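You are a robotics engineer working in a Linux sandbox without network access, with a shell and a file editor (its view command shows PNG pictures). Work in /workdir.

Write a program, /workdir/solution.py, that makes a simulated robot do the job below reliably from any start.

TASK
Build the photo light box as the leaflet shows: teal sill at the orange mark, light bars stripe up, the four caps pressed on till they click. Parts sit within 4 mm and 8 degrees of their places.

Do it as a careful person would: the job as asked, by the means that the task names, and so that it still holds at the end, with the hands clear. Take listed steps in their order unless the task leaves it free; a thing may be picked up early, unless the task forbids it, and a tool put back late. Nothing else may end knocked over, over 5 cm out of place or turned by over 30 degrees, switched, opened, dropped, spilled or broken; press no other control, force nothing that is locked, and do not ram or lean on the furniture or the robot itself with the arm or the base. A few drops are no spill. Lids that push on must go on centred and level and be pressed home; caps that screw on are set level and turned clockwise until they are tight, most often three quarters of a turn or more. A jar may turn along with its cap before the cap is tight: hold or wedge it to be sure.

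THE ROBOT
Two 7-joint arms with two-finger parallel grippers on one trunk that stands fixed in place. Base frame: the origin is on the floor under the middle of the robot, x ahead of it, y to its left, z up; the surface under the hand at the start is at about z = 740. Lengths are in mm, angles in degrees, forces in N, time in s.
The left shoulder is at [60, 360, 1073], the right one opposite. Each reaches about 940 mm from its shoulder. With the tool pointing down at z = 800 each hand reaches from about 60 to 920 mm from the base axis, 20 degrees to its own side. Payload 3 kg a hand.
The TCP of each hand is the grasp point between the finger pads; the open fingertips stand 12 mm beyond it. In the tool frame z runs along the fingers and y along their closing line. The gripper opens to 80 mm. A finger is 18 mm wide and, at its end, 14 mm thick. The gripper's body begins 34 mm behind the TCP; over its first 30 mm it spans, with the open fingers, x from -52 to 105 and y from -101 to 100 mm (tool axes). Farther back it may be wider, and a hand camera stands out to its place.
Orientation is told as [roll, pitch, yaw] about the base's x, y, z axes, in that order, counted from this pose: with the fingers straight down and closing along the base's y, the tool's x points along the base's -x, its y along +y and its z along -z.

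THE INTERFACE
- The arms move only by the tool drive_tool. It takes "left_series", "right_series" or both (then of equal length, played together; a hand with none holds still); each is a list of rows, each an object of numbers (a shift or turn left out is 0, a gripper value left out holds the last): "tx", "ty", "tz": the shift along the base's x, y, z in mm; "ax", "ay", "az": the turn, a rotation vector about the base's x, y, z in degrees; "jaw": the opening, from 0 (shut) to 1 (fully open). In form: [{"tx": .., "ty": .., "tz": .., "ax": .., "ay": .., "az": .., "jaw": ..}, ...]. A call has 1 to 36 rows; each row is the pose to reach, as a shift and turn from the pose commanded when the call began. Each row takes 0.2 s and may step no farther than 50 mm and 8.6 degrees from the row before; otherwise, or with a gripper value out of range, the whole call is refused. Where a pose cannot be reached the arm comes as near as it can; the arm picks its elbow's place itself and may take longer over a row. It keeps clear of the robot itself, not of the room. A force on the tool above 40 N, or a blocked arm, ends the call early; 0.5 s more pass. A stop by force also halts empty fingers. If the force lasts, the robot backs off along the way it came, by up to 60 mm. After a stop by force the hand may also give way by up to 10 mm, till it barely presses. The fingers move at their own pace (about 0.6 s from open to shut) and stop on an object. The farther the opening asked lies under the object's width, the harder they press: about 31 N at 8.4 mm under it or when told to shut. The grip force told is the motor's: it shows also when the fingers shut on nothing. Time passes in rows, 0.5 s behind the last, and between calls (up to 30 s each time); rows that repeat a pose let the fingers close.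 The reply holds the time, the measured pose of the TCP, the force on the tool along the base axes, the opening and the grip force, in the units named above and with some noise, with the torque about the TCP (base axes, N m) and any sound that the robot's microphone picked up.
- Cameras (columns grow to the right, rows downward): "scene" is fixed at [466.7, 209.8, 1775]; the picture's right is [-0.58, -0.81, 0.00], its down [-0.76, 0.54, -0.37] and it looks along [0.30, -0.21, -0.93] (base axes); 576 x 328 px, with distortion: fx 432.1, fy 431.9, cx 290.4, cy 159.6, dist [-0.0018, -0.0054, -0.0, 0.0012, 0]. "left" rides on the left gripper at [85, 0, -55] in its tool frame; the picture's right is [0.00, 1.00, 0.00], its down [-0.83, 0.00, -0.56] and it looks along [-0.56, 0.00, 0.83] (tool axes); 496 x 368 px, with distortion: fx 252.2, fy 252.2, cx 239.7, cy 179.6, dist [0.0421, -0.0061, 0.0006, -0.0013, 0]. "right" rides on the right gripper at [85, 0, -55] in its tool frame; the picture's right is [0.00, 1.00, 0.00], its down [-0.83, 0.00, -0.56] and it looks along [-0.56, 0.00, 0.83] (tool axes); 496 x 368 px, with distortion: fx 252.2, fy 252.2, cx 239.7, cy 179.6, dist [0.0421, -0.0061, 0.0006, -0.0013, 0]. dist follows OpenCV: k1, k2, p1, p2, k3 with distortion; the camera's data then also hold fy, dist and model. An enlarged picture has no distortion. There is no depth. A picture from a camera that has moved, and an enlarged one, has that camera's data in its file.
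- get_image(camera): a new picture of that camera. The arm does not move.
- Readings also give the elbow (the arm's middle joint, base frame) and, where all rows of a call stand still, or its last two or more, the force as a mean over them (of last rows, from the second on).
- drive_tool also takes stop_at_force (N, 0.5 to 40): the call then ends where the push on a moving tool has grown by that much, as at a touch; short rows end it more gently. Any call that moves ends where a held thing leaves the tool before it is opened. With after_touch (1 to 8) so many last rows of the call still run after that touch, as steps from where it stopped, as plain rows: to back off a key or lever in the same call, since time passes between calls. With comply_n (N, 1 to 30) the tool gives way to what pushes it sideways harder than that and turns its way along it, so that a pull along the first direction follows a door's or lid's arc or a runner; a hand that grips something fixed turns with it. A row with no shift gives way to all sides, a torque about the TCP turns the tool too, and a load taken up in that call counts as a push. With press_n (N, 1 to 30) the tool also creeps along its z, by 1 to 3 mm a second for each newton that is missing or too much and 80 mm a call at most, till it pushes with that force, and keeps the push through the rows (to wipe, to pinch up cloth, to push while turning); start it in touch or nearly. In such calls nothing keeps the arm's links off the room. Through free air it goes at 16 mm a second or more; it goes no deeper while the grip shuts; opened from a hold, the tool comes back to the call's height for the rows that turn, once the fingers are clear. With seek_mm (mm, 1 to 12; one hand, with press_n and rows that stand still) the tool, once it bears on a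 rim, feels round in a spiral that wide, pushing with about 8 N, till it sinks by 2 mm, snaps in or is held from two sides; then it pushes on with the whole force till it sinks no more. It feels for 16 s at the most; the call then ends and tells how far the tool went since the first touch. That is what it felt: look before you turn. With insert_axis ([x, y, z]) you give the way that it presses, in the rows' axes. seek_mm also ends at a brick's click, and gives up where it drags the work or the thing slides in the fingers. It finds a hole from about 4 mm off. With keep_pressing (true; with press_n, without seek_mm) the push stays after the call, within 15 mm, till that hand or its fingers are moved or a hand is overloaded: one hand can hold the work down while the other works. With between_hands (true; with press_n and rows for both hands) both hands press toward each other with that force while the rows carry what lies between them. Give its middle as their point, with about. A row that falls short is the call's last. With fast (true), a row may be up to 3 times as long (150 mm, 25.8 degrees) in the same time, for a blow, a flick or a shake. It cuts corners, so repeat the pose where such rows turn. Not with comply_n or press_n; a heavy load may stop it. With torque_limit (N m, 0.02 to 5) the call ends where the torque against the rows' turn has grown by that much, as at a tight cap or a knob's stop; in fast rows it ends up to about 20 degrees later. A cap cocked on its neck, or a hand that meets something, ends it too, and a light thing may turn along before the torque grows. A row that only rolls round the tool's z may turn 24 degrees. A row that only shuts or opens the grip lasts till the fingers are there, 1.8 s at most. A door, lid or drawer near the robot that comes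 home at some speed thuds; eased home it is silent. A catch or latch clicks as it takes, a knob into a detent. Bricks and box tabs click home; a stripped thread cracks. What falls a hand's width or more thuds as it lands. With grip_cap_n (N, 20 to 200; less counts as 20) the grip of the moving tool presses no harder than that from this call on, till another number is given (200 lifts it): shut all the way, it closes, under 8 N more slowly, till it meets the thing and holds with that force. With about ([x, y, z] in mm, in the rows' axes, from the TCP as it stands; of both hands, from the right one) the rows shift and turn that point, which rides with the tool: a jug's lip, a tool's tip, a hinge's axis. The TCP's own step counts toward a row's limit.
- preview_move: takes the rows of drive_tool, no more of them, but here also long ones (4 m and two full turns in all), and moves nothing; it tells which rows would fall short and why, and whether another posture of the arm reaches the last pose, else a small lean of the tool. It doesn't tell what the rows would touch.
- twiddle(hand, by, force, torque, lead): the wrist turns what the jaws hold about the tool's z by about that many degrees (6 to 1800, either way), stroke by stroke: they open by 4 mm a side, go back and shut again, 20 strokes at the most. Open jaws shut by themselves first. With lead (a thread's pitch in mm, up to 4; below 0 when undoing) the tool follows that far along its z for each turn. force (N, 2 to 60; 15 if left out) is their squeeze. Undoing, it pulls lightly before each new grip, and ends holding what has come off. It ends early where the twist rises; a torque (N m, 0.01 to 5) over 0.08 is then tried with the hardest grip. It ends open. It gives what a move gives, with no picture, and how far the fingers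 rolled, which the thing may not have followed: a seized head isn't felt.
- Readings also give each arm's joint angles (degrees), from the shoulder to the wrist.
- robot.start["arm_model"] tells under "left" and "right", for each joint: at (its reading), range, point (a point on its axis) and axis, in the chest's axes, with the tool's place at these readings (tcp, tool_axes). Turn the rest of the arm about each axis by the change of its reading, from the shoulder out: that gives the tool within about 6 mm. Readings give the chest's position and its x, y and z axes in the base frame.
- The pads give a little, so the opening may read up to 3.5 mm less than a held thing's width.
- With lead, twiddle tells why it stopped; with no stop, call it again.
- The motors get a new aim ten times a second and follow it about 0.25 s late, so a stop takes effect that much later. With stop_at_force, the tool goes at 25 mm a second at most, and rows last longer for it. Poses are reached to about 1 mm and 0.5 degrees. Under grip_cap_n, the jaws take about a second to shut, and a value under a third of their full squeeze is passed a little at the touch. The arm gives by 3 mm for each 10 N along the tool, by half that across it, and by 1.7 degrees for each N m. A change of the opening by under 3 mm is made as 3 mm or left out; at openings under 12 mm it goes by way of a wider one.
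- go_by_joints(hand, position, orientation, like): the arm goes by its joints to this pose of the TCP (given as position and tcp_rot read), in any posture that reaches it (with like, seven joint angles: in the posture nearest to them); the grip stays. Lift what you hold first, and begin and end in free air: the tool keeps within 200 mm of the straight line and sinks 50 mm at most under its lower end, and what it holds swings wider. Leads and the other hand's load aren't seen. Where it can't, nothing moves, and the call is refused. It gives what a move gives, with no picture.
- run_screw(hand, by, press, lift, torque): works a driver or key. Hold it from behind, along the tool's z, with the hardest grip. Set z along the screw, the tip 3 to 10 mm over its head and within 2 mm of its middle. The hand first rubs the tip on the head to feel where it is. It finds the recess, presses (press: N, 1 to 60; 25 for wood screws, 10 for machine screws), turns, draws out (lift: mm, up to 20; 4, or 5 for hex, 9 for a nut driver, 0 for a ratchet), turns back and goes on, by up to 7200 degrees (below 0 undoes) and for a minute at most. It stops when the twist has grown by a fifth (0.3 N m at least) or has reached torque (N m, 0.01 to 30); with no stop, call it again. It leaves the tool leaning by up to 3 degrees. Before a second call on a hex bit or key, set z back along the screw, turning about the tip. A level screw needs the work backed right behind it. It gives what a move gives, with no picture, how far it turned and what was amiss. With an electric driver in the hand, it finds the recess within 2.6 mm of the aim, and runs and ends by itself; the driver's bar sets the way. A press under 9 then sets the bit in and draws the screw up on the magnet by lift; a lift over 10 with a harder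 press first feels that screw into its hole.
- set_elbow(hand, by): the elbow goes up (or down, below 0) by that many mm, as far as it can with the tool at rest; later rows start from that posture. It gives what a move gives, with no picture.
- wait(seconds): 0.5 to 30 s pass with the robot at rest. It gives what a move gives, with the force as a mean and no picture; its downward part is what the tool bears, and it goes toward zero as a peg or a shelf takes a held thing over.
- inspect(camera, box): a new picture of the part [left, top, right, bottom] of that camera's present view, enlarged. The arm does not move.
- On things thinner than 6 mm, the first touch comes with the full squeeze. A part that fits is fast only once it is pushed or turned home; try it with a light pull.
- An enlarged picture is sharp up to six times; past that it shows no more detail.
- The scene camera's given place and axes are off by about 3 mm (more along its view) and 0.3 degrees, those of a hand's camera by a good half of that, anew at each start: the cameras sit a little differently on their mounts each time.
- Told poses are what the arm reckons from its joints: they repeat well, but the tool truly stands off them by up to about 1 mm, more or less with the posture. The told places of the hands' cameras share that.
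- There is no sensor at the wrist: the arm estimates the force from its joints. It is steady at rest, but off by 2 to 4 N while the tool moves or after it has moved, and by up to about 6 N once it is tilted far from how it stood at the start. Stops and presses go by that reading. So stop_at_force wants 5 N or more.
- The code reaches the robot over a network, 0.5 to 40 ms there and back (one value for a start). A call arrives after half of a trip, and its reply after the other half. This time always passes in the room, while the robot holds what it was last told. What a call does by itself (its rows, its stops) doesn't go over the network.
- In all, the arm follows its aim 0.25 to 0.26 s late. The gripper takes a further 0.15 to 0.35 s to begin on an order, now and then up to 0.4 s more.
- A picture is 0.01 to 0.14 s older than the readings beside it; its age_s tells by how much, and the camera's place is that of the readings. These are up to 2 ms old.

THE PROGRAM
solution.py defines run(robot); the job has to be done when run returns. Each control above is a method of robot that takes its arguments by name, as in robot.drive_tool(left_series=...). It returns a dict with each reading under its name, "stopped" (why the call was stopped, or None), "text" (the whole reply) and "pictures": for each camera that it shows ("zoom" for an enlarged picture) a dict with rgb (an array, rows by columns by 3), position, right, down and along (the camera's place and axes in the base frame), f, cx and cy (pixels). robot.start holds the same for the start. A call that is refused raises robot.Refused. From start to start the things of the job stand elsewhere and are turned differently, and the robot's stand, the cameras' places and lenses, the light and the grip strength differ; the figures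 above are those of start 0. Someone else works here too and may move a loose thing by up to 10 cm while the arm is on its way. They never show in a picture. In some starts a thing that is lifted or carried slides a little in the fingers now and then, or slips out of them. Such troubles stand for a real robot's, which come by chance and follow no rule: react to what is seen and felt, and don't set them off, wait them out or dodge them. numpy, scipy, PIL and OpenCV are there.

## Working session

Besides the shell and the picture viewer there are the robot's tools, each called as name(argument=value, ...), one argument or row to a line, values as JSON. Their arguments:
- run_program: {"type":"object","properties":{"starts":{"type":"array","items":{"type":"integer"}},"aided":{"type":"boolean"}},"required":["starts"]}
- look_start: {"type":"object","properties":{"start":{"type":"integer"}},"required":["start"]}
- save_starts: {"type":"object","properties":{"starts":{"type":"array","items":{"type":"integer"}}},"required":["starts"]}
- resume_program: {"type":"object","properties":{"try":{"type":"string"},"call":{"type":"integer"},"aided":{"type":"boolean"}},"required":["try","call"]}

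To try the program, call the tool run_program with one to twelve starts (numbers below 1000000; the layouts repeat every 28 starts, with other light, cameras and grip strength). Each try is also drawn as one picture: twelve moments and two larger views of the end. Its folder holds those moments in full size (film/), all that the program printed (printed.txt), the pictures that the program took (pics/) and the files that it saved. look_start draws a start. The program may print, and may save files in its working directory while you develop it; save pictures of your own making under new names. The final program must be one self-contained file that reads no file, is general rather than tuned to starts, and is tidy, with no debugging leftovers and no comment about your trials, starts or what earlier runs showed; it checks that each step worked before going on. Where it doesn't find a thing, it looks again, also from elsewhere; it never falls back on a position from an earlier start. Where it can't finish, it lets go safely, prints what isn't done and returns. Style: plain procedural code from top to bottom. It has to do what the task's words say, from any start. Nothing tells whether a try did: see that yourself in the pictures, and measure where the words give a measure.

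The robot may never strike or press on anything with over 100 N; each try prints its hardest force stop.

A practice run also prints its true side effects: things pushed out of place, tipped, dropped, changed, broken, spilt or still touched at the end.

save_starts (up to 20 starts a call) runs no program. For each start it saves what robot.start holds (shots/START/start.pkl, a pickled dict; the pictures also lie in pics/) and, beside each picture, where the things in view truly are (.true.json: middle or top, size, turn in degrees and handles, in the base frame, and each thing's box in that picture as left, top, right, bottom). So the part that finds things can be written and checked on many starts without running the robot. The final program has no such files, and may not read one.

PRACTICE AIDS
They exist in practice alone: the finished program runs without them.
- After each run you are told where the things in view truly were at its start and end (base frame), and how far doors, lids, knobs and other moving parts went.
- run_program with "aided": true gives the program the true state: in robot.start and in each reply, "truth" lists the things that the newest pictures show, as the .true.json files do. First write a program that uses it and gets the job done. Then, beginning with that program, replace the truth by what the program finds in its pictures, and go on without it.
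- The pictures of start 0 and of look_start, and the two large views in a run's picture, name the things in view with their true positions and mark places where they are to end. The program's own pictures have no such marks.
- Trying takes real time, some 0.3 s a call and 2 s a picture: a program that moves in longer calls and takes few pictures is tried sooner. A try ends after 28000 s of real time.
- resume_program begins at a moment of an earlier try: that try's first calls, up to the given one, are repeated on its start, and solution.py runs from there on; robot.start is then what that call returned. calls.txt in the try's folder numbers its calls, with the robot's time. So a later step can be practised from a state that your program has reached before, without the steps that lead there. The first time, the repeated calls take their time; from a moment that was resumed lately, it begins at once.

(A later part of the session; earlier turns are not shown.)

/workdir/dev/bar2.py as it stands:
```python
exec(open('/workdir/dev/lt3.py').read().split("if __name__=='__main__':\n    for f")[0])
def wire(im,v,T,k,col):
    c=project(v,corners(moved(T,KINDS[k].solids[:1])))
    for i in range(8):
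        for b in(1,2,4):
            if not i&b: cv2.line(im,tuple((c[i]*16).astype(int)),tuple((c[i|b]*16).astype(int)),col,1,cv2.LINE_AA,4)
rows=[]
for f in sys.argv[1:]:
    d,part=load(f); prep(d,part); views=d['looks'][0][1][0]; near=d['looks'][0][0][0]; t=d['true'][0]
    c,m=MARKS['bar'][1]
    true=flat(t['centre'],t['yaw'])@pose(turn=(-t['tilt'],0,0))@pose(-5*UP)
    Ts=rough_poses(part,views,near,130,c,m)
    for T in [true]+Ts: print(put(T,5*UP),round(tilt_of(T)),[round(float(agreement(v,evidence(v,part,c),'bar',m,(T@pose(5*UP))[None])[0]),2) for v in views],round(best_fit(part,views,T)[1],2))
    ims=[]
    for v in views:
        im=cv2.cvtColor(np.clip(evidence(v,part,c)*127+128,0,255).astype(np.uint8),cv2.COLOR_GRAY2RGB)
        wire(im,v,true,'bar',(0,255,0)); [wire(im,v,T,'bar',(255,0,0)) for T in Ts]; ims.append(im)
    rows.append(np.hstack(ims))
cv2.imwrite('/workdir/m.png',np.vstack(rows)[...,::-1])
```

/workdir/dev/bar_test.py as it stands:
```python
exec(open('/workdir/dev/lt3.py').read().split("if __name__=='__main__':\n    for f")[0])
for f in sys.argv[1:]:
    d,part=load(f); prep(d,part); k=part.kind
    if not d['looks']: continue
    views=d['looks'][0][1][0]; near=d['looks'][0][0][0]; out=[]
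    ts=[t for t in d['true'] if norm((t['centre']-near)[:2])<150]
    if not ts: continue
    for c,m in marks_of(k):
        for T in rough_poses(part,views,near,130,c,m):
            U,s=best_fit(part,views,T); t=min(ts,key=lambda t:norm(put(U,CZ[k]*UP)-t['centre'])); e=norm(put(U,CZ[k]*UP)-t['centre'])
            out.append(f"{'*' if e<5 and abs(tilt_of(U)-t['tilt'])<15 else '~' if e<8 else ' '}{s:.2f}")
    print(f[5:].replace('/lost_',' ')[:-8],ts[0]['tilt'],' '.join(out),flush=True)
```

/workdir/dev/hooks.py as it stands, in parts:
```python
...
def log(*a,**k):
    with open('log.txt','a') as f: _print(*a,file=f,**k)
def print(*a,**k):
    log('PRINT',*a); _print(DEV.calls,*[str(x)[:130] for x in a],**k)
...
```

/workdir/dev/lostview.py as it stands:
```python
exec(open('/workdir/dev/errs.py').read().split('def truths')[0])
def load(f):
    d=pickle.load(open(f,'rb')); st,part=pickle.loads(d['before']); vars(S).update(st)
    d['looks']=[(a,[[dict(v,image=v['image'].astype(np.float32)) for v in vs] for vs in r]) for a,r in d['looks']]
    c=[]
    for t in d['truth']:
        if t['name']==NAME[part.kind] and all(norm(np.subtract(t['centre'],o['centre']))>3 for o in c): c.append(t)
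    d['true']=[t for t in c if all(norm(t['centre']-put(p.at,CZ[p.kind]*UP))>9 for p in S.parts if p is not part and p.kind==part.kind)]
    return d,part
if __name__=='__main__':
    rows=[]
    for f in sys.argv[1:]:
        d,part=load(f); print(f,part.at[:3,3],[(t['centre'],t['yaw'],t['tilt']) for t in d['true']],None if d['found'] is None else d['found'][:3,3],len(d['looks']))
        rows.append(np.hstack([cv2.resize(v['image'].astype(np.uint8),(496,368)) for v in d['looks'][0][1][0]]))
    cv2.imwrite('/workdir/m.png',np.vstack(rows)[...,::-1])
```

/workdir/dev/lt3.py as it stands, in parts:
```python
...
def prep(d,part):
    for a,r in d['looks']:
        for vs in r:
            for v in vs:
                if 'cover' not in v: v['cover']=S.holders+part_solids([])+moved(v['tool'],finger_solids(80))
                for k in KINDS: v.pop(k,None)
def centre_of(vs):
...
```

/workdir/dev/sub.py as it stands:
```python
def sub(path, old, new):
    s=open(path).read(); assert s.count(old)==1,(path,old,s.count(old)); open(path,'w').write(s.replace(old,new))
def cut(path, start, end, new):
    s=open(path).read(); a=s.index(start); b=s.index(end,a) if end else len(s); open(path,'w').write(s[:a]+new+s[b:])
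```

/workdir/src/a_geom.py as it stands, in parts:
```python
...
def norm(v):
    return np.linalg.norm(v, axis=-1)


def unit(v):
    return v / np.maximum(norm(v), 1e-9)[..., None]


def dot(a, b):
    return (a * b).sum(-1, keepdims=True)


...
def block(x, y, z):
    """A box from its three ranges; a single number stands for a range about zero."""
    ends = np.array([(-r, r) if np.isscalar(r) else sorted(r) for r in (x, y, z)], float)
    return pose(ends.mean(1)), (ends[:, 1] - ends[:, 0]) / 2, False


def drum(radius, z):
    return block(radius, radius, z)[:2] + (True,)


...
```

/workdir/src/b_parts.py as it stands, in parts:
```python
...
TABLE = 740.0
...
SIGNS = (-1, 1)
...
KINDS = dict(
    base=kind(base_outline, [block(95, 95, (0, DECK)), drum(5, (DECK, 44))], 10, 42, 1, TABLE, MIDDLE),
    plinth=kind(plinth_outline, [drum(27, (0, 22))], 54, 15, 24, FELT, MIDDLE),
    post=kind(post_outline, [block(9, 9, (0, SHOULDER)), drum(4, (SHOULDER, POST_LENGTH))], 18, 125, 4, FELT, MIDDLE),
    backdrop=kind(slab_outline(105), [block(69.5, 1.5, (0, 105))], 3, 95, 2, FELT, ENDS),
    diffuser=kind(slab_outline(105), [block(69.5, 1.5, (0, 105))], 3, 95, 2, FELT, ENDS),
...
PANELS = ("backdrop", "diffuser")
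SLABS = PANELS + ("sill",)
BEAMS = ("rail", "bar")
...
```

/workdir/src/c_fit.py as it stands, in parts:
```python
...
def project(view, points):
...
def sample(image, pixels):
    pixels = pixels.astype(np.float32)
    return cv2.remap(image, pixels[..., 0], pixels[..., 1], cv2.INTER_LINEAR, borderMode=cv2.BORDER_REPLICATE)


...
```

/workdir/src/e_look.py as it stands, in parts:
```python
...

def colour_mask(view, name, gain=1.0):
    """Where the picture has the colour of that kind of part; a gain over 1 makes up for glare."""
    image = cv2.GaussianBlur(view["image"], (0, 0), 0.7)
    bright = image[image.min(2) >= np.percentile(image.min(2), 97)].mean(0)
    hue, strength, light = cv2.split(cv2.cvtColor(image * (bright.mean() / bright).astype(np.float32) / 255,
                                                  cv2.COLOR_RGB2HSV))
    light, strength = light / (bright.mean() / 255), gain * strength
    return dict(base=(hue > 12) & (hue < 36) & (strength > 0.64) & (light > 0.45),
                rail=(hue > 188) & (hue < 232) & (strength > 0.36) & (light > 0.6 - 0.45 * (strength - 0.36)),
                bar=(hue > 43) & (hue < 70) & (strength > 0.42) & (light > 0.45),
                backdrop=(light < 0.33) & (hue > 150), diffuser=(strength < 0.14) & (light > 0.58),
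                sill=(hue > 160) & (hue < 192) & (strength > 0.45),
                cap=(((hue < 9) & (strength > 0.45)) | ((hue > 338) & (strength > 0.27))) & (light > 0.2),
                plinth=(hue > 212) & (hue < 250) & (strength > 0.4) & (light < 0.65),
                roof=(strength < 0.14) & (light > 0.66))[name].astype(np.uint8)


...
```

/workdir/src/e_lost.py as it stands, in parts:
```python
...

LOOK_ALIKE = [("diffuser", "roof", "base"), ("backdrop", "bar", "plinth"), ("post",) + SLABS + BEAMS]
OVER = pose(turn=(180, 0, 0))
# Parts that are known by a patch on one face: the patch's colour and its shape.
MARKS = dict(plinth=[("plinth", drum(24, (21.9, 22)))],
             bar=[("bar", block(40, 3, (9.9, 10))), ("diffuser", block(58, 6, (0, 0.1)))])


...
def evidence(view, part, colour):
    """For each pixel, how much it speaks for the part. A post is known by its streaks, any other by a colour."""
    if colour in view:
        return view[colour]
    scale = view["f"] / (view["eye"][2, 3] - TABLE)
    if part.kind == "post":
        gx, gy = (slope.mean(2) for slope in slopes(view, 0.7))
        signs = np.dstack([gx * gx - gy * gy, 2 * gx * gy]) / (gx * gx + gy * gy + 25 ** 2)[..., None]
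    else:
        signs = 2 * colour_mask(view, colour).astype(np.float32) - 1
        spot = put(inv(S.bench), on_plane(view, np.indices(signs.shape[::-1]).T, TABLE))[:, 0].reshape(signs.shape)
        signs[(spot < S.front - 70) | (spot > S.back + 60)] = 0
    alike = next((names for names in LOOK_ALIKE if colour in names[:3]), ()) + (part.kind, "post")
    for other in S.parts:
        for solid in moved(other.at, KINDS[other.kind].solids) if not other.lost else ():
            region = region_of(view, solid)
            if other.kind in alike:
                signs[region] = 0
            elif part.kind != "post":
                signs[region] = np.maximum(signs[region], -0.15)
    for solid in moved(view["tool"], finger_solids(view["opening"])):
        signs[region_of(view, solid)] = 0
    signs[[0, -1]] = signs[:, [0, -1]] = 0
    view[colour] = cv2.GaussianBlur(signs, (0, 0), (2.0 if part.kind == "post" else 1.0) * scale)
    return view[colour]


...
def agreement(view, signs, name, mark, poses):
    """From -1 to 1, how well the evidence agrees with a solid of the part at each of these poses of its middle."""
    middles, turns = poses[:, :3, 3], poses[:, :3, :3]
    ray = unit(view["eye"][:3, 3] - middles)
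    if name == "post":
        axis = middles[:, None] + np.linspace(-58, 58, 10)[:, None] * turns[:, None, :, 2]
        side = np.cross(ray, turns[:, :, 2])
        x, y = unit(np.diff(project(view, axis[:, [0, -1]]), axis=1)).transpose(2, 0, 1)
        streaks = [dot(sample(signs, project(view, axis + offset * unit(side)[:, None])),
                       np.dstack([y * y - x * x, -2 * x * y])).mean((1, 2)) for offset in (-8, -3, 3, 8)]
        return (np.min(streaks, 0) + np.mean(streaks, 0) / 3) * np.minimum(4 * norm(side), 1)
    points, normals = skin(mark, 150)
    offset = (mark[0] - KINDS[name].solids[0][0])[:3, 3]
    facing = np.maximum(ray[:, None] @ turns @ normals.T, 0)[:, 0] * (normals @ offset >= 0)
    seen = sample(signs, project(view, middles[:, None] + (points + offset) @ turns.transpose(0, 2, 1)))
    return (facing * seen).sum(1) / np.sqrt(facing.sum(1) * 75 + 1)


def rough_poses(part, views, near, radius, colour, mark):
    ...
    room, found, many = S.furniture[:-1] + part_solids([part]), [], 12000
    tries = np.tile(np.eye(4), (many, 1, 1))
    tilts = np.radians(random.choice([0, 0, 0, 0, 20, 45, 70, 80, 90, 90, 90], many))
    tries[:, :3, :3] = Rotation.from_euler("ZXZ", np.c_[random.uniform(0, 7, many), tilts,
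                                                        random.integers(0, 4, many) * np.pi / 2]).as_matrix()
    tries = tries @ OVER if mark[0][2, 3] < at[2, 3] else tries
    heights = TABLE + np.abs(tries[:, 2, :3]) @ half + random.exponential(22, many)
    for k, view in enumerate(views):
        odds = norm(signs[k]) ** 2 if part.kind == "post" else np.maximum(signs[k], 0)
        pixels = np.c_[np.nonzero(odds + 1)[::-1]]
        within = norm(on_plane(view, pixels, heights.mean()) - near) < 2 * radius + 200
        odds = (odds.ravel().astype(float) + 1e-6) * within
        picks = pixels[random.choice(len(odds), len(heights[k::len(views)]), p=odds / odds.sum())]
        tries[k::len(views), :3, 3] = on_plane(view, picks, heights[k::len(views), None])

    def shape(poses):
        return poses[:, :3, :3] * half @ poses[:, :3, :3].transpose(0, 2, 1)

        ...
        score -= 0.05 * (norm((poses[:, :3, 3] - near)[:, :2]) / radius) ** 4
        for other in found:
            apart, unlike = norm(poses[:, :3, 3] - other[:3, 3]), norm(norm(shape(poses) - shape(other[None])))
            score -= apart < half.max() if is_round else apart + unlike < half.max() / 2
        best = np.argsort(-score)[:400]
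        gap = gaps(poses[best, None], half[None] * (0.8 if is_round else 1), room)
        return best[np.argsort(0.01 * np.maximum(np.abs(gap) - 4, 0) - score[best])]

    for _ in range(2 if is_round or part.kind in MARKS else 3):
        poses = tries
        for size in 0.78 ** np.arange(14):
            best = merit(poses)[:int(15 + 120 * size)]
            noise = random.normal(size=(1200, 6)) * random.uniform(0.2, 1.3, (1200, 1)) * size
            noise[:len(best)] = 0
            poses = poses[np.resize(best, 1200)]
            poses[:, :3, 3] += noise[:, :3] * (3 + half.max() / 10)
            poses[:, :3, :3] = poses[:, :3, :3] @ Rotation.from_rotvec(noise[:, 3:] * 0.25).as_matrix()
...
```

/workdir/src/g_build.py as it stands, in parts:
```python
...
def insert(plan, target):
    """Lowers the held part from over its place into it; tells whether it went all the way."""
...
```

View /workdir/m.png

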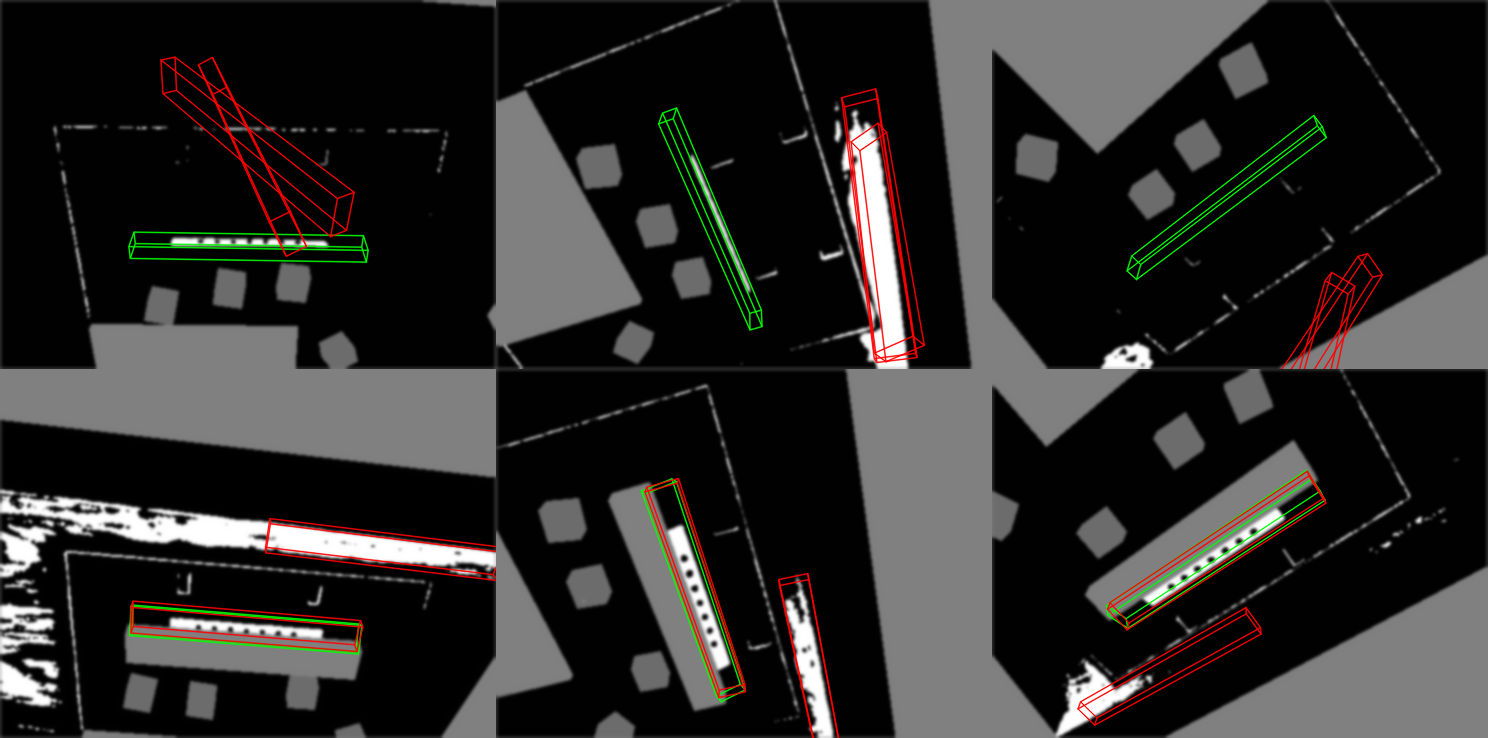

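```bash
cd /workdir && export OMP_NUM_THREADS=1; cp dev/src_bak7/*.py src/; python3 - <<'E'
import sys; sys.path.insert(0,'dev')
from sub import *
f='src/e_lost.py'
sub(f,'''# Parts that are known by a patch on one face: the patch's colour and its shape.
MARKS = dict(plinth=[("plinth", drum(24, (21.9, 22)))],
             bar=[("bar", block(40, 3, (9.9, 10))), ("diffuser", block(58, 6, (0, 0.1)))])
''','''# Parts that are not known by their colour all over: the colour of a patch and its shape, or else their long edges.
MARKS = dict(plinth=[("plinth", drum(24, (21.9, 22)))], post=[("streaks", KINDS["post"].solids[0])],
             bar=[("bar", block(40, 3, (9.9, 10))), ("diffuser", block(58, 6, (0, 0.1))),
                  ("streaks", KINDS["bar"].solids[0])])
''')
sub(f,'''    """For each pixel, how much it speaks for the part. A post is known by its streaks, any other by a colour."""
    if colour in view:
        return view[colour]
    scale = view["f"] / (view["eye"][2, 3] - TABLE)
    if part.kind == "post":
''','''    """For each pixel, how much it speaks for the part: by having its colour, or by the run of the streaks there."""
    if colour in view:
        return view[colour]
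    scale, streaks = view["f"] / (view["eye"][2, 3] - TABLE), colour == "streaks"
    if streaks:
''')
sub(f,'''LOOK_ALIKE = [("diffuser", "roof", "base"), ("backdrop", "bar", "plinth"), ("post",) + SLABS + BEAMS]''','''LOOK_ALIKE = [("diffuser", "roof", "base"), ("backdrop", "bar", "plinth"), ("streaks",) + SLABS + BEAMS]''')
sub(f,'''            elif part.kind != "post":
''','''            elif not streaks:
''')
sub(f,'''(2.0 if part.kind == "post" else 1.0) * scale)''','''(1.0 + streaks) * scale)''')
sub(f,'''    if name == "post":
        axis = middles[:, None] + np.linspace(-58, 58, 10)[:, None] * turns[:, None, :, 2]
        side = np.cross(ray, turns[:, :, 2])
        x, y = unit(np.diff(project(view, axis[:, [0, -1]]), axis=1)).transpose(2, 0, 1)
        streaks = [dot(sample(signs, project(view, axis + offset * unit(side)[:, None])),
                       np.dstack([y * y - x * x, -2 * x * y])).mean((1, 2)) for offset in (-8, -3, 3, 8)]
''','''    if signs.ndim == 3:
        along = turns[:, :, mark[1].argmax()]
        axis = middles[:, None] + np.linspace(-0.9, 0.9, 10)[:, None] * mark[1].max() * along[:, None]
        side = np.cross(ray, along)
        x, y = unit(np.diff(project(view, axis[:, [0, -1]]), axis=1)).transpose(2, 0, 1)
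        offsets = [k * unit(side) for k in (-8, -3, 3, 8)] if name == "post" else [
            turns @ (mark[1] * (0, i, j)) for i in SIGNS for j in SIGNS]
        streaks = [dot(sample(signs, project(view, axis + offset[:, None])),
                       np.dstack([y * y - x * x, -2 * x * y])).mean((1, 2)) for offset in offsets]
''')
sub(f,'''norm(signs[k]) ** 2 if part.kind == "post" else''','''norm(signs[k]) ** 2 if colour == "streaks" else''')
sub(f,'''range(2 if is_round or part.kind in MARKS else 3)''','''range(2 if is_round or part.kind == "bar" else 3)''')
E
sed -i "s/c,m=MARKS\['bar'\]\[1\]/c,m=MARKS['bar'][2]/; s/np.clip(evidence(v,part,c)\*127+128,0,255)/np.clip(norm(evidence(v,part,c))*300,0,255)/" dev/bar2.py; sed -i 's/for k in KINDS: v.pop(k,None)/for k in list(KINDS)+["streaks"]: v.pop(k,None)/' dev/lt3.py; python3 dev/bar2.py runs/053_start227/lost_752_bar.pkl runs/036_start125/lost_461_bar.pkl runs/028_start61/lost_681_bar.pkl
```

```text
[ 658. -391.  759.] 90 [0.19, 0.11, 0.16] 0.69
[ 555.8 -361.1  760.3] 72 [0.31, 0.14, 0.17] 0.54
[ 655.2 -379.7  755. ] 59 [0.45, 0.19, 0.09] 0.59
[ 610. -384.  757.] 156 [0.04, 0.04, 0.02] 0.41
[ 541.1 -332.6  741.4] 4 [0.4, 0.37, 0.15] 0.0
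[ 541.  -375.9  742.9] 10 [0.42, 0.29, 0.1] 0.0
[740. 175. 771.] 0 [0.02, 0.03, 0.06] 0.84
[793.4 322.7 756.1] 98 [0.12, 0.18, 0.24] 0.6
[736.8 279.6 756.3] 104 [0.2, 0.26, 0.03] 0.49
```

View /workdir/m.png

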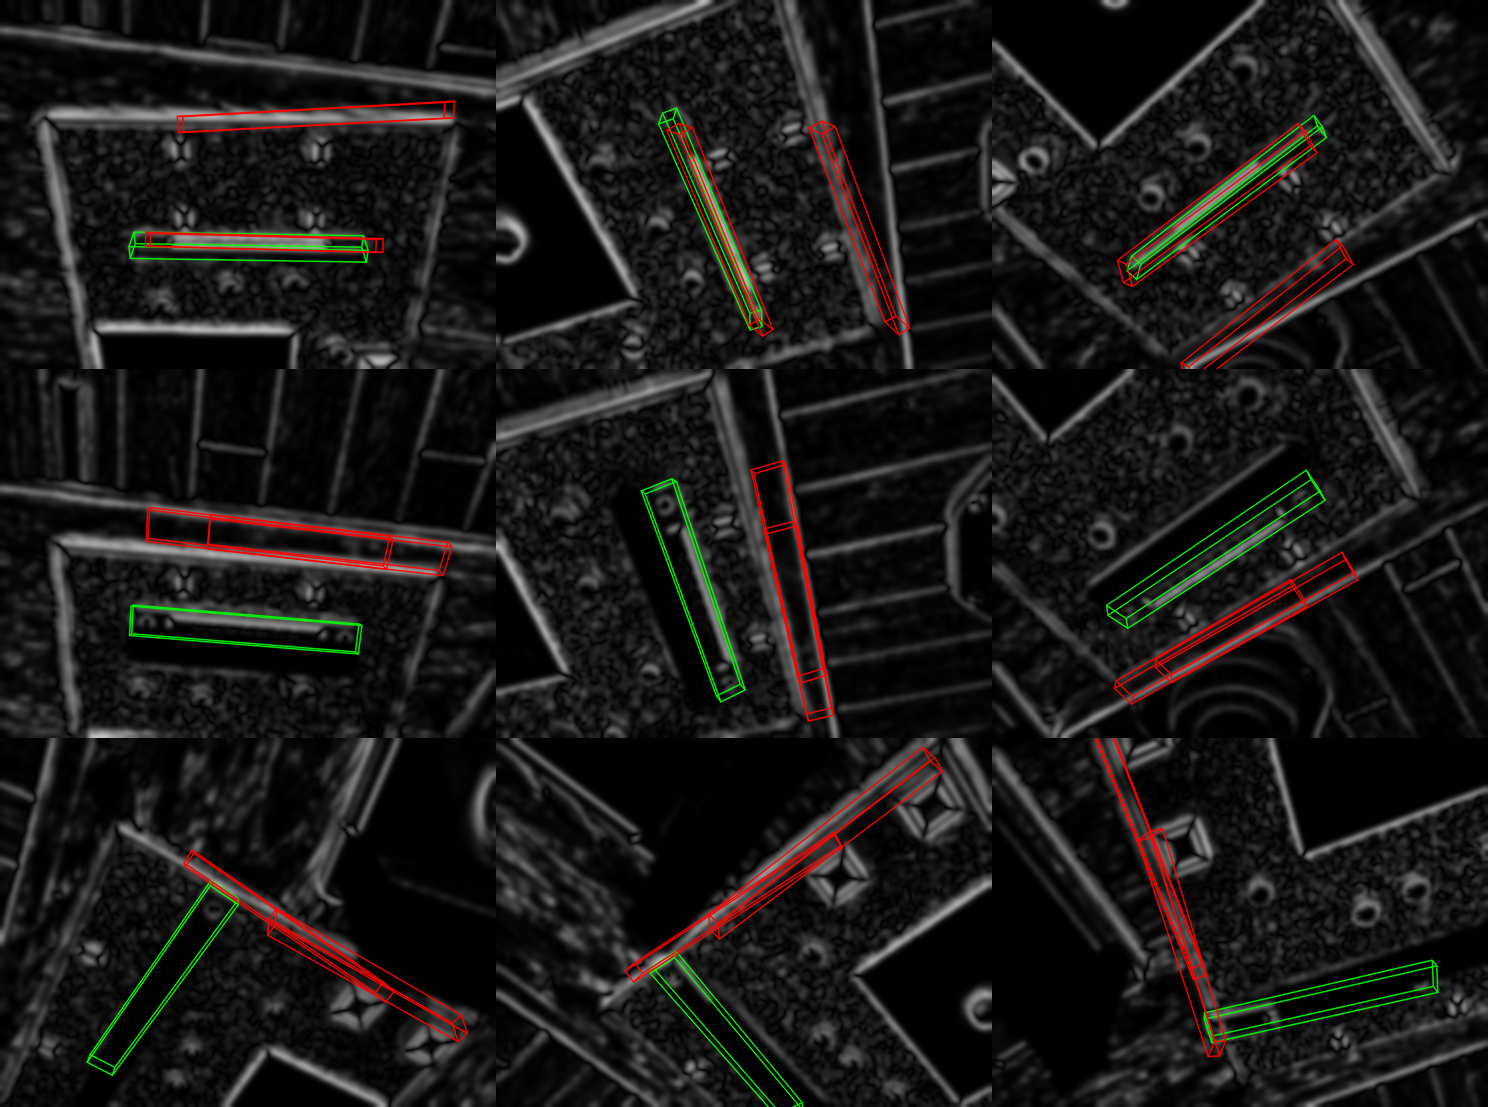

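```bash
cd /workdir && export OMP_NUM_THREADS=1; cp dev/src_bak7/*.py src/; cat > dev/bar3.py <<'E'
exec(open('/workdir/dev/lt3.py').read().split("if __name__=='__main__':\n    for f")[0])
rows=[]
def smooth(view):
    image = cv2.GaussianBlur(view["image"], (0, 0), 0.7)
    hue, strength, light = cv2.split(cv2.cvtColor(image/255,cv2.COLOR_RGB2HSV))
    blue=(hue>180)&(hue<270)&(strength>0.08)
    gx,gy=(cv2.Sobel(np.log(light+0.05),cv2.CV_32F,a,1-a) for a in (0,1))
    xx,yy,xy=(cv2.GaussianBlur(p,(0,0),2) for p in (gx*gx,gy*gy,gx*gy))
    grain=np.sqrt(np.maximum(xx+yy-np.hypot(xx-yy,2*xy),0))
    return blue,grain/np.median(grain[blue])
for f in sys.argv[1:]:
    d,part=load(f); prep(d,part); views=d['looks'][0][1][0]
    ims=[]
    for v in views:
        b,g=smooth(v); im=np.dstack([np.clip(g*128,0,255)]*3).astype(np.uint8); im[~b]=(90,0,0); im[b&(g<0.55)]=(0,255,0); ims.append(im)
    rows.append(np.hstack(ims))
cv2.imwrite('/workdir/m.png',np.vstack(rows)[...,::-1])
E
python3 dev/bar3.py runs/053_start227/lost_752_bar.pkl runs/036_start125/lost_461_bar.pkl runs/017_start5/lost_390_bar.pkl runs/037_start141/lost_649_bar.pkl
```

```text
(no output)
```

View /workdir/m.png

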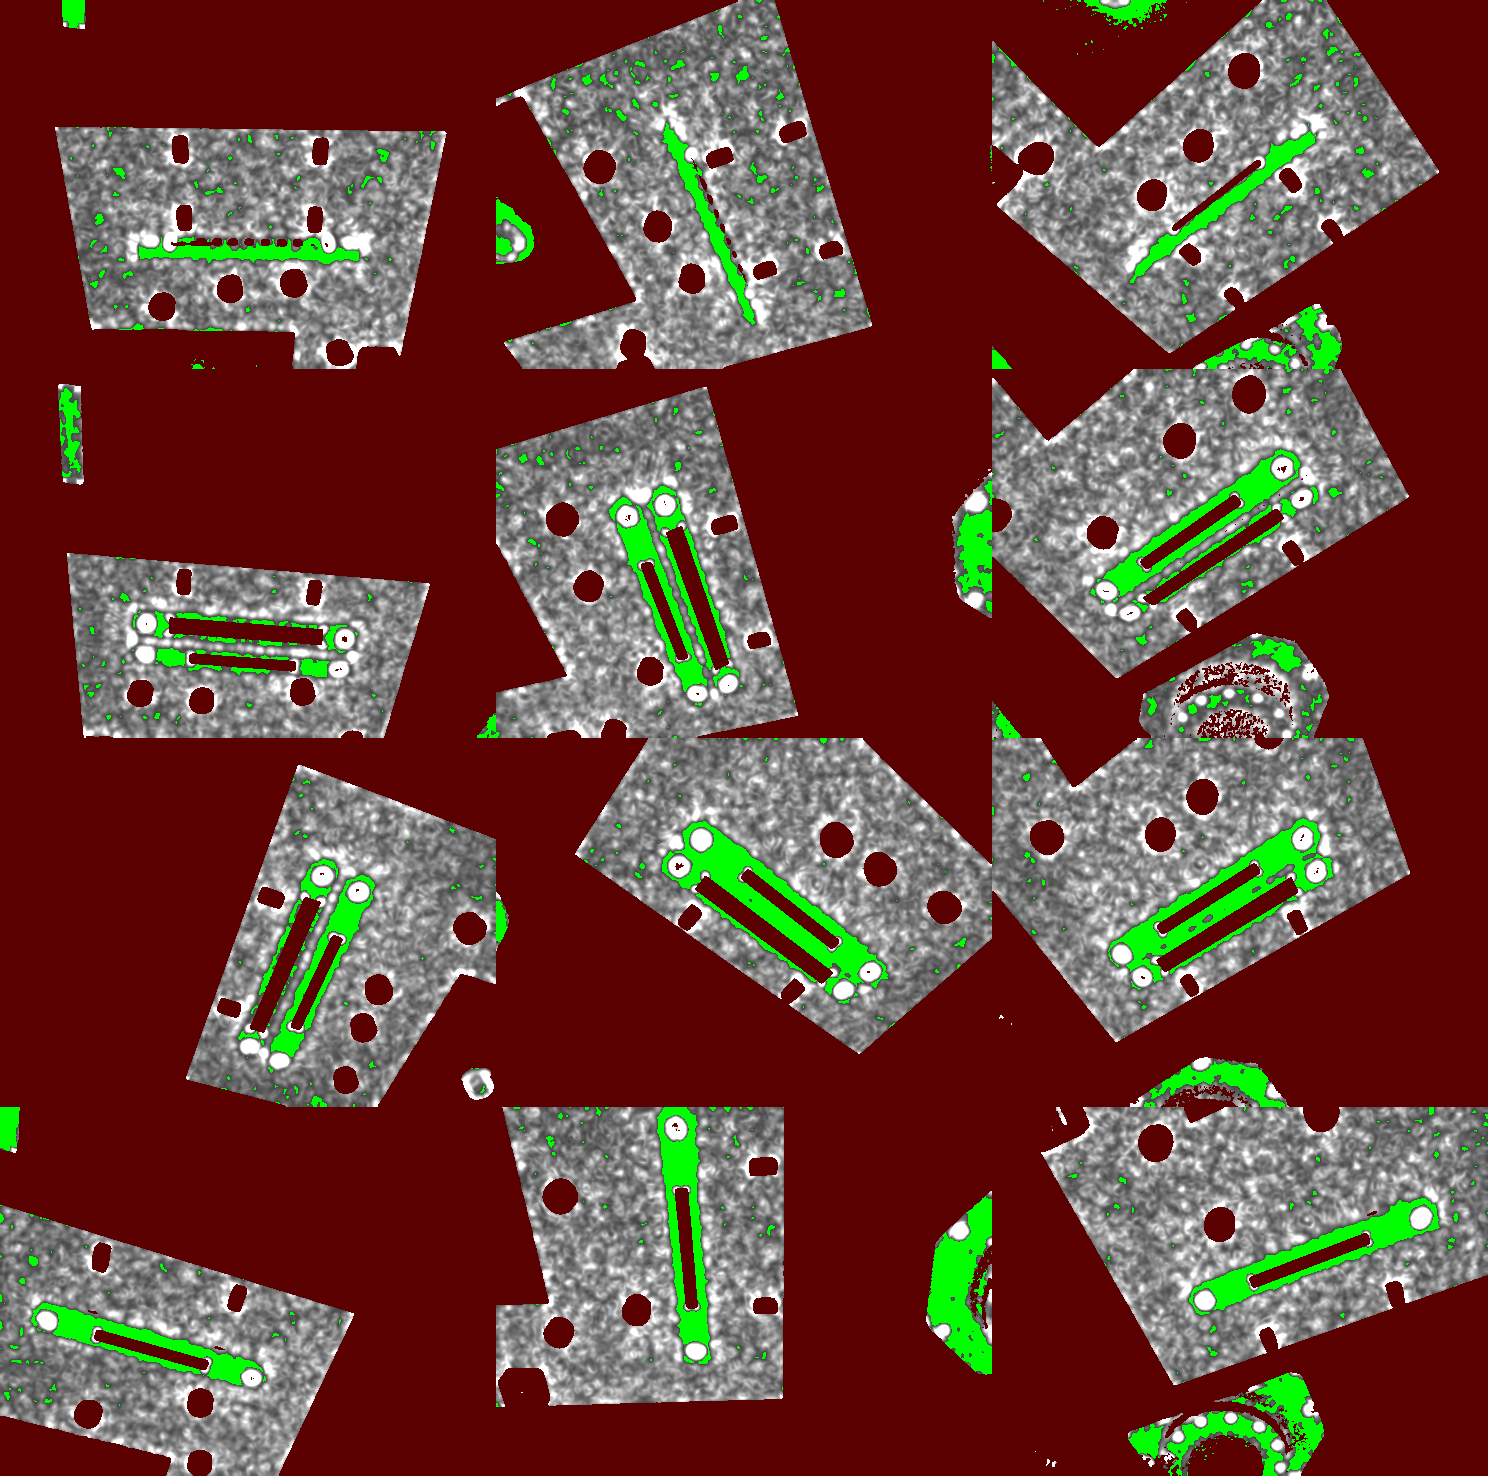

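```bash
cd /workdir && export OMP_NUM_THREADS=1; python3 - <<'E'
import sys; sys.path.insert(0,'dev')
from sub import *
sub('src/e_look.py','''def colour_mask(view, name, gain=1.0):''','''def grain(light):
    """How much the brightness varies even along the direction in which it varies least, as it does on felt."""
    gx, gy = (cv2.Sobel(np.log(light + 0.05), -1, a, 1 - a) for a in (0, 1))
    xx, yy, xy = (cv2.GaussianBlur(product, (0, 0), 2) for product in (gx * gx, gy * gy, gx * gy))
    return np.sqrt(np.maximum(xx + yy - np.hypot(xx - yy, 2 * xy), 0))


def colour_mask(view, name, gain=1.0):''')
sub('src/e_look.py','''    return dict(base=(hue > 12)''','''    if name == "slate":
        bluish, rough = (hue > 180) & (hue < 270) & (strength > 0.08), grain(light)
        return (bluish & (rough < 0.55 * np.median(np.r_[rough[bluish], np.full(8000, 0.2)]))).astype(np.uint8)
    return dict(base=(hue > 12)''')
sub('src/e_look.py','''for product in (gx''','''for term in (gx''')
sub('src/e_look.py','''GaussianBlur(product,''','''GaussianBlur(term,''')
sub('src/e_lost.py',"""("diffuser", block(58, 6, (0, 0.1)))])""","""("diffuser", block(58, 6, (0, 0.1))),
                  ("slate", block(84, 9, (1, 9)))])""")
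sub('src/e_lost.py','''("backdrop", "bar", "plinth"), ("post",) + SLABS + BEAMS]''','''("backdrop", "bar", "plinth"),
              ("post", "slate") + SLABS + BEAMS]''')
E
cat > /tmp/g.py <<'E'
exec(open('/workdir/dev/lt3.py').read().split("if __name__=='__main__':\n    for f")[0])
for f in open('/tmp/l.txt').read().split()[::3]:
    d,part=load(f); o=[]
    for a,r in d['looks'][:2]:
      for v in r[0]:
        image = cv2.GaussianBlur(v["image"], (0, 0), 0.7); hue, strength, light = cv2.split(cv2.cvtColor(image/255,cv2.COLOR_RGB2HSV))
        o.append(np.median(grain(light)[(hue>180)&(hue<270)&(strength>0.08)]))
    print(f,np.round(np.array(o)*100))
E
python3 /tmp/g.py; grep -n "colour in names" src/e_lost.py
```

```text
runs/017_start5/lost_390_bar.pkl [28. 32. 33. 23. 24. 24.]
runs/028_start60/lost_1022_bar.pkl [32. 37. 34. 26. 34. 26.]
runs/028_start61/lost_798_bar.pkl [27. 30. 31. 23. 26. 25.]
runs/036_start125/lost_531_bar.pkl [27. 31. 30. 25. 27. 22.]
runs/036_start125/lost_723_bar.pkl [26. 24. 27. 24. 19. 20.]
runs/037_start141/lost_649_bar.pkl [30. 34. 32. 25. 31. 23.]
runs/037_start144/lost_640_bar.pkl [21. 19. 14.  9.  7. 21.]
runs/037_start144/lost_983_bar.pkl [20. 21. 15.  9.  8. 21.]
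runs/037_start145/lost_875_bar.pkl [21. 22. 24. 21. 18. 18.]
runs/053_start227/lost_752_bar.pkl [24. 28. 27. 17. 25. 24.]
30:    alike = next((names for names in LOOK_ALIKE if colour in names[:3]), ()) + (part.kind, "post")
```

```bash
cd /workdir && export OMP_NUM_THREADS=1; sed -i 's/\["streaks"\]/["slate"]/' dev/lt3.py; (python3 dev/bar_test.py $(awk 'NR%2' /tmp/l.txt) > o1.txt 2>&1 &) ; python3 dev/bar_test.py $(awk 'NR%2==0' /tmp/l.txt) > o2.txt 2>&1; sleep 20; cat o1.txt o2.txt
```

```text
017_start5 390 180  0.19  0.31 *0.93  0.56  0.56  0.43
021_start2 825 0 *0.87  0.27  0.23 ~0.17 *0.87  0.43
028_start60 944 0 *0.94  0.33  0.00  0.00 *0.94  0.55
028_start61 798 0 *0.93 ~0.53  0.22  0.33  0.45 *0.34
036_start125 461 156  0.34  0.21 ~0.37  0.43  0.45  0.62
036_start125 572 23 *0.87  0.42  0.54  0.43  0.33 *0.87
036_start125 723 0 *0.97  0.54  0.00  0.00 *0.96  0.45
037_start140 972 0 *0.97  0.52  0.00  0.00 *0.97  0.41
037_start142 506 0 *0.91  0.40  0.23  0.32 *0.91  0.42
037_start145 788 4 *0.87  0.50  0.08  0.18  0.23  0.24
037_start145 875 0 *0.88  0.50  0.33  0.00 *0.87  0.08
039_start186 581 0 *0.95  0.33  0.28  0.22 *0.95  0.24
021_start2 753 0 *0.85  0.30  0.00  0.00 *0.85  0.26
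028_start60 1022 0 *0.98  0.37  0.42  0.38 *0.98  0.49
028_start61 681 0  0.23  0.28  0.24  0.30  0.41  0.35
028_start61 843 0 *0.91  0.51  0.15  0.12 *0.89  0.35
036_start125 531 0 *0.96  0.48  0.47  0.42 *0.96  0.39
036_start125 617 0 *0.93  0.44  0.00  0.14  0.24 *0.93
036_start127 499 0 *0.93  0.36  0.19 ~0.21 *0.93  0.45
037_start141 649 0 *0.97  0.34  0.41  0.44 *0.97  0.56
037_start145 831 0 *0.85  0.40  0.00  0.00  0.23  0.28
039_start186 495 0 *0.95  0.41  0.27  0.39 *0.95  0.43
053_start227 752 90  0.29  0.29  0.38  0.42  0.48  0.45
053_start229 465 0 *0.92  0.43  0.26  0.23 *0.91  0.44
```

```bash
cd /workdir && export OMP_NUM_THREADS=1; sed -i "s/np.clip(norm(evidence(v,part,c))\*300,0,255)/np.clip(evidence(v,part,c)*127+128,0,255)/" dev/bar2.py; python3 dev/bar2.py runs/053_start227/lost_752_bar.pkl runs/036_start125/lost_461_bar.pkl runs/037_start145/lost_831_bar.pkl
```

```text
[ 658. -391.  759.] 90 [-0.17, 0.05, 0.18] 0.68
[ 660.3 -400.1  766.5] 75 [0.16, 0.28, 0.05] 0.48
[ 657.8 -376.4  767.6] 77 [0.1, 0.15, -0.03] 0.45
[ 610. -384.  757.] 156 [-0.12, -0.36, -0.39] 0.38
[ 623.8 -386.8  773.7] 76 [-0.0, -0.0, -0.0] 0.45
[ 628.2 -361.6  748.4] 0 [-0.05, -0.0, -0.01] 0.62
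[750. 201. 753.] 0 [-0.0, -0.09, 0.0] 0.86
[671.4 396.8 772.1] 0 [0.58, 0.55, 0.39] 0.23
[656.8 413.2 776.3] 3 [0.56, 0.59, 0.39] 0.28
```

View /workdir/m.png

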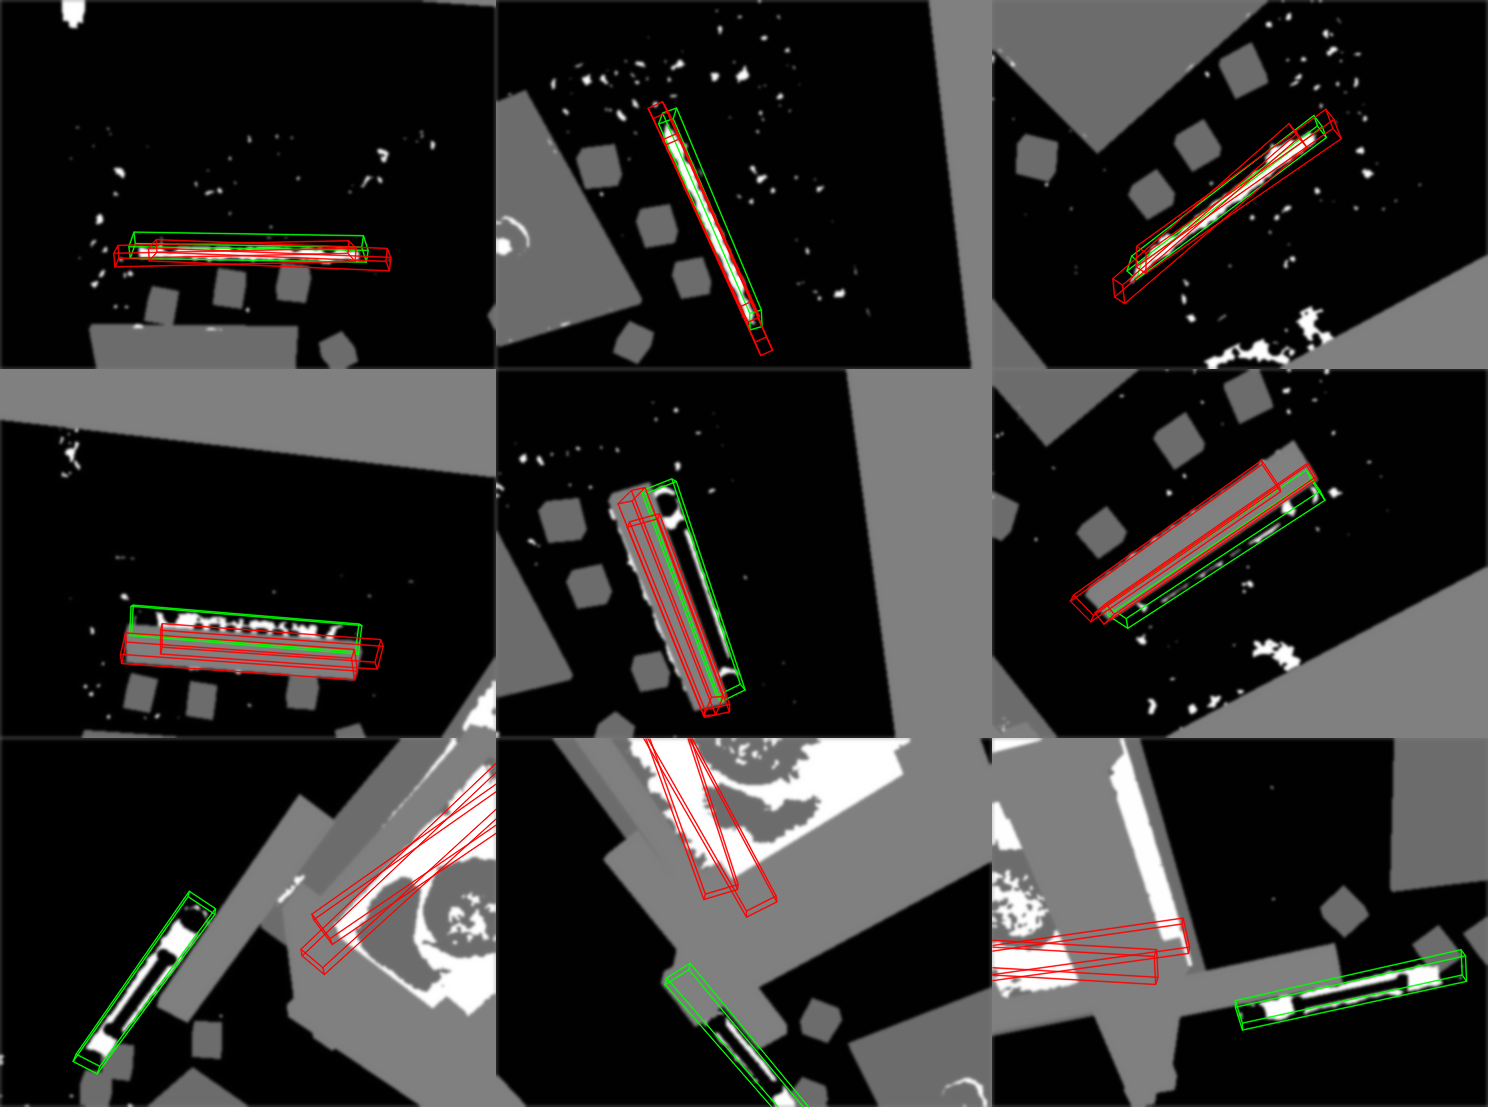

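```bash
cd /workdir && export OMP_NUM_THREADS=1; python3 - <<'E'
import sys; sys.path.insert(0,'dev')
from sub import *
sub('src/e_lost.py','block(84, 9, (1, 9))','block(80, (10.9, 11), (1, 9))')
sub('src/e_look.py','(hue < 270) & (strength > 0.08), grain(light)','(hue < 270) & (strength > 0.08) & (light < 0.7), grain(light)')
sub('src/e_lost.py','("post", "slate") + SLABS + BEAMS]','("post",) + SLABS + BEAMS, ("slate", "base", "roof") + PANELS]')
E
python3 dev/bar2.py runs/053_start227/lost_752_bar.pkl runs/053_start227/lost_908_bar.pkl runs/036_start125/lost_461_bar.pkl runs/037_start145/lost_831_bar.pkl; sed -n 1,10p src/e_lost.py
```

```text
[ 658. -391.  759.] 90 [-0.08, -0.05, -0.06] 0.67
[ 657.3 -389.6  756.9] 83 [0.67, 0.69, 0.72] 0.67
[ 669.4 -404.6  772. ] 25 [0.1, 0.11, 0.11] 0.27
[ 658. -391.  759.] 90 [0.0, 0.0, 0.0] -0.0
[539.2 162.3 766.1] 71 [-0.0, -0.0, 0.08] 0.13
[573.7 125.  819.1] 69 [-0.0, 0.0, 0.1] 0.2
[ 610. -384.  757.] 156 [-0.36, -0.07, -0.09] 0.4
[ 596.3 -432.   760.7] 19 [0.09, 0.1, 0.11] 0.35
[ 588.2 -448.5  767.8] 51 [0.06, 0.06, 0.07] 0.23
[750. 201. 753.] 0 [-0.08, -0.24, -0.22] 0.85
[744.7 202.5 753.9] 18 [0.18, 0.25, 0.38] 0.85
[772.2 174.5 754.7] 4 [0.1, 0.28, 0.28] 0.49
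# ---------------------------------------------------------------- finding a part again, however it lies

LOOK_ALIKE = [("diffuser", "roof", "base"), ("backdrop", "bar", "plinth"),
              ("post",) + SLABS + BEAMS, ("slate", "base", "roof") + PANELS]
OVER = pose(turn=(180, 0, 0))
# Parts that are known by a patch on one face: the patch's colour and its shape.
MARKS = dict(plinth=[("plinth", drum(24, (21.9, 22)))],
             bar=[("bar", block(40, 3, (9.9, 10))), ("diffuser", block(58, 6, (0, 0.1))),
                  ("slate", block(80, (10.9, 11), (1, 9)))])
```

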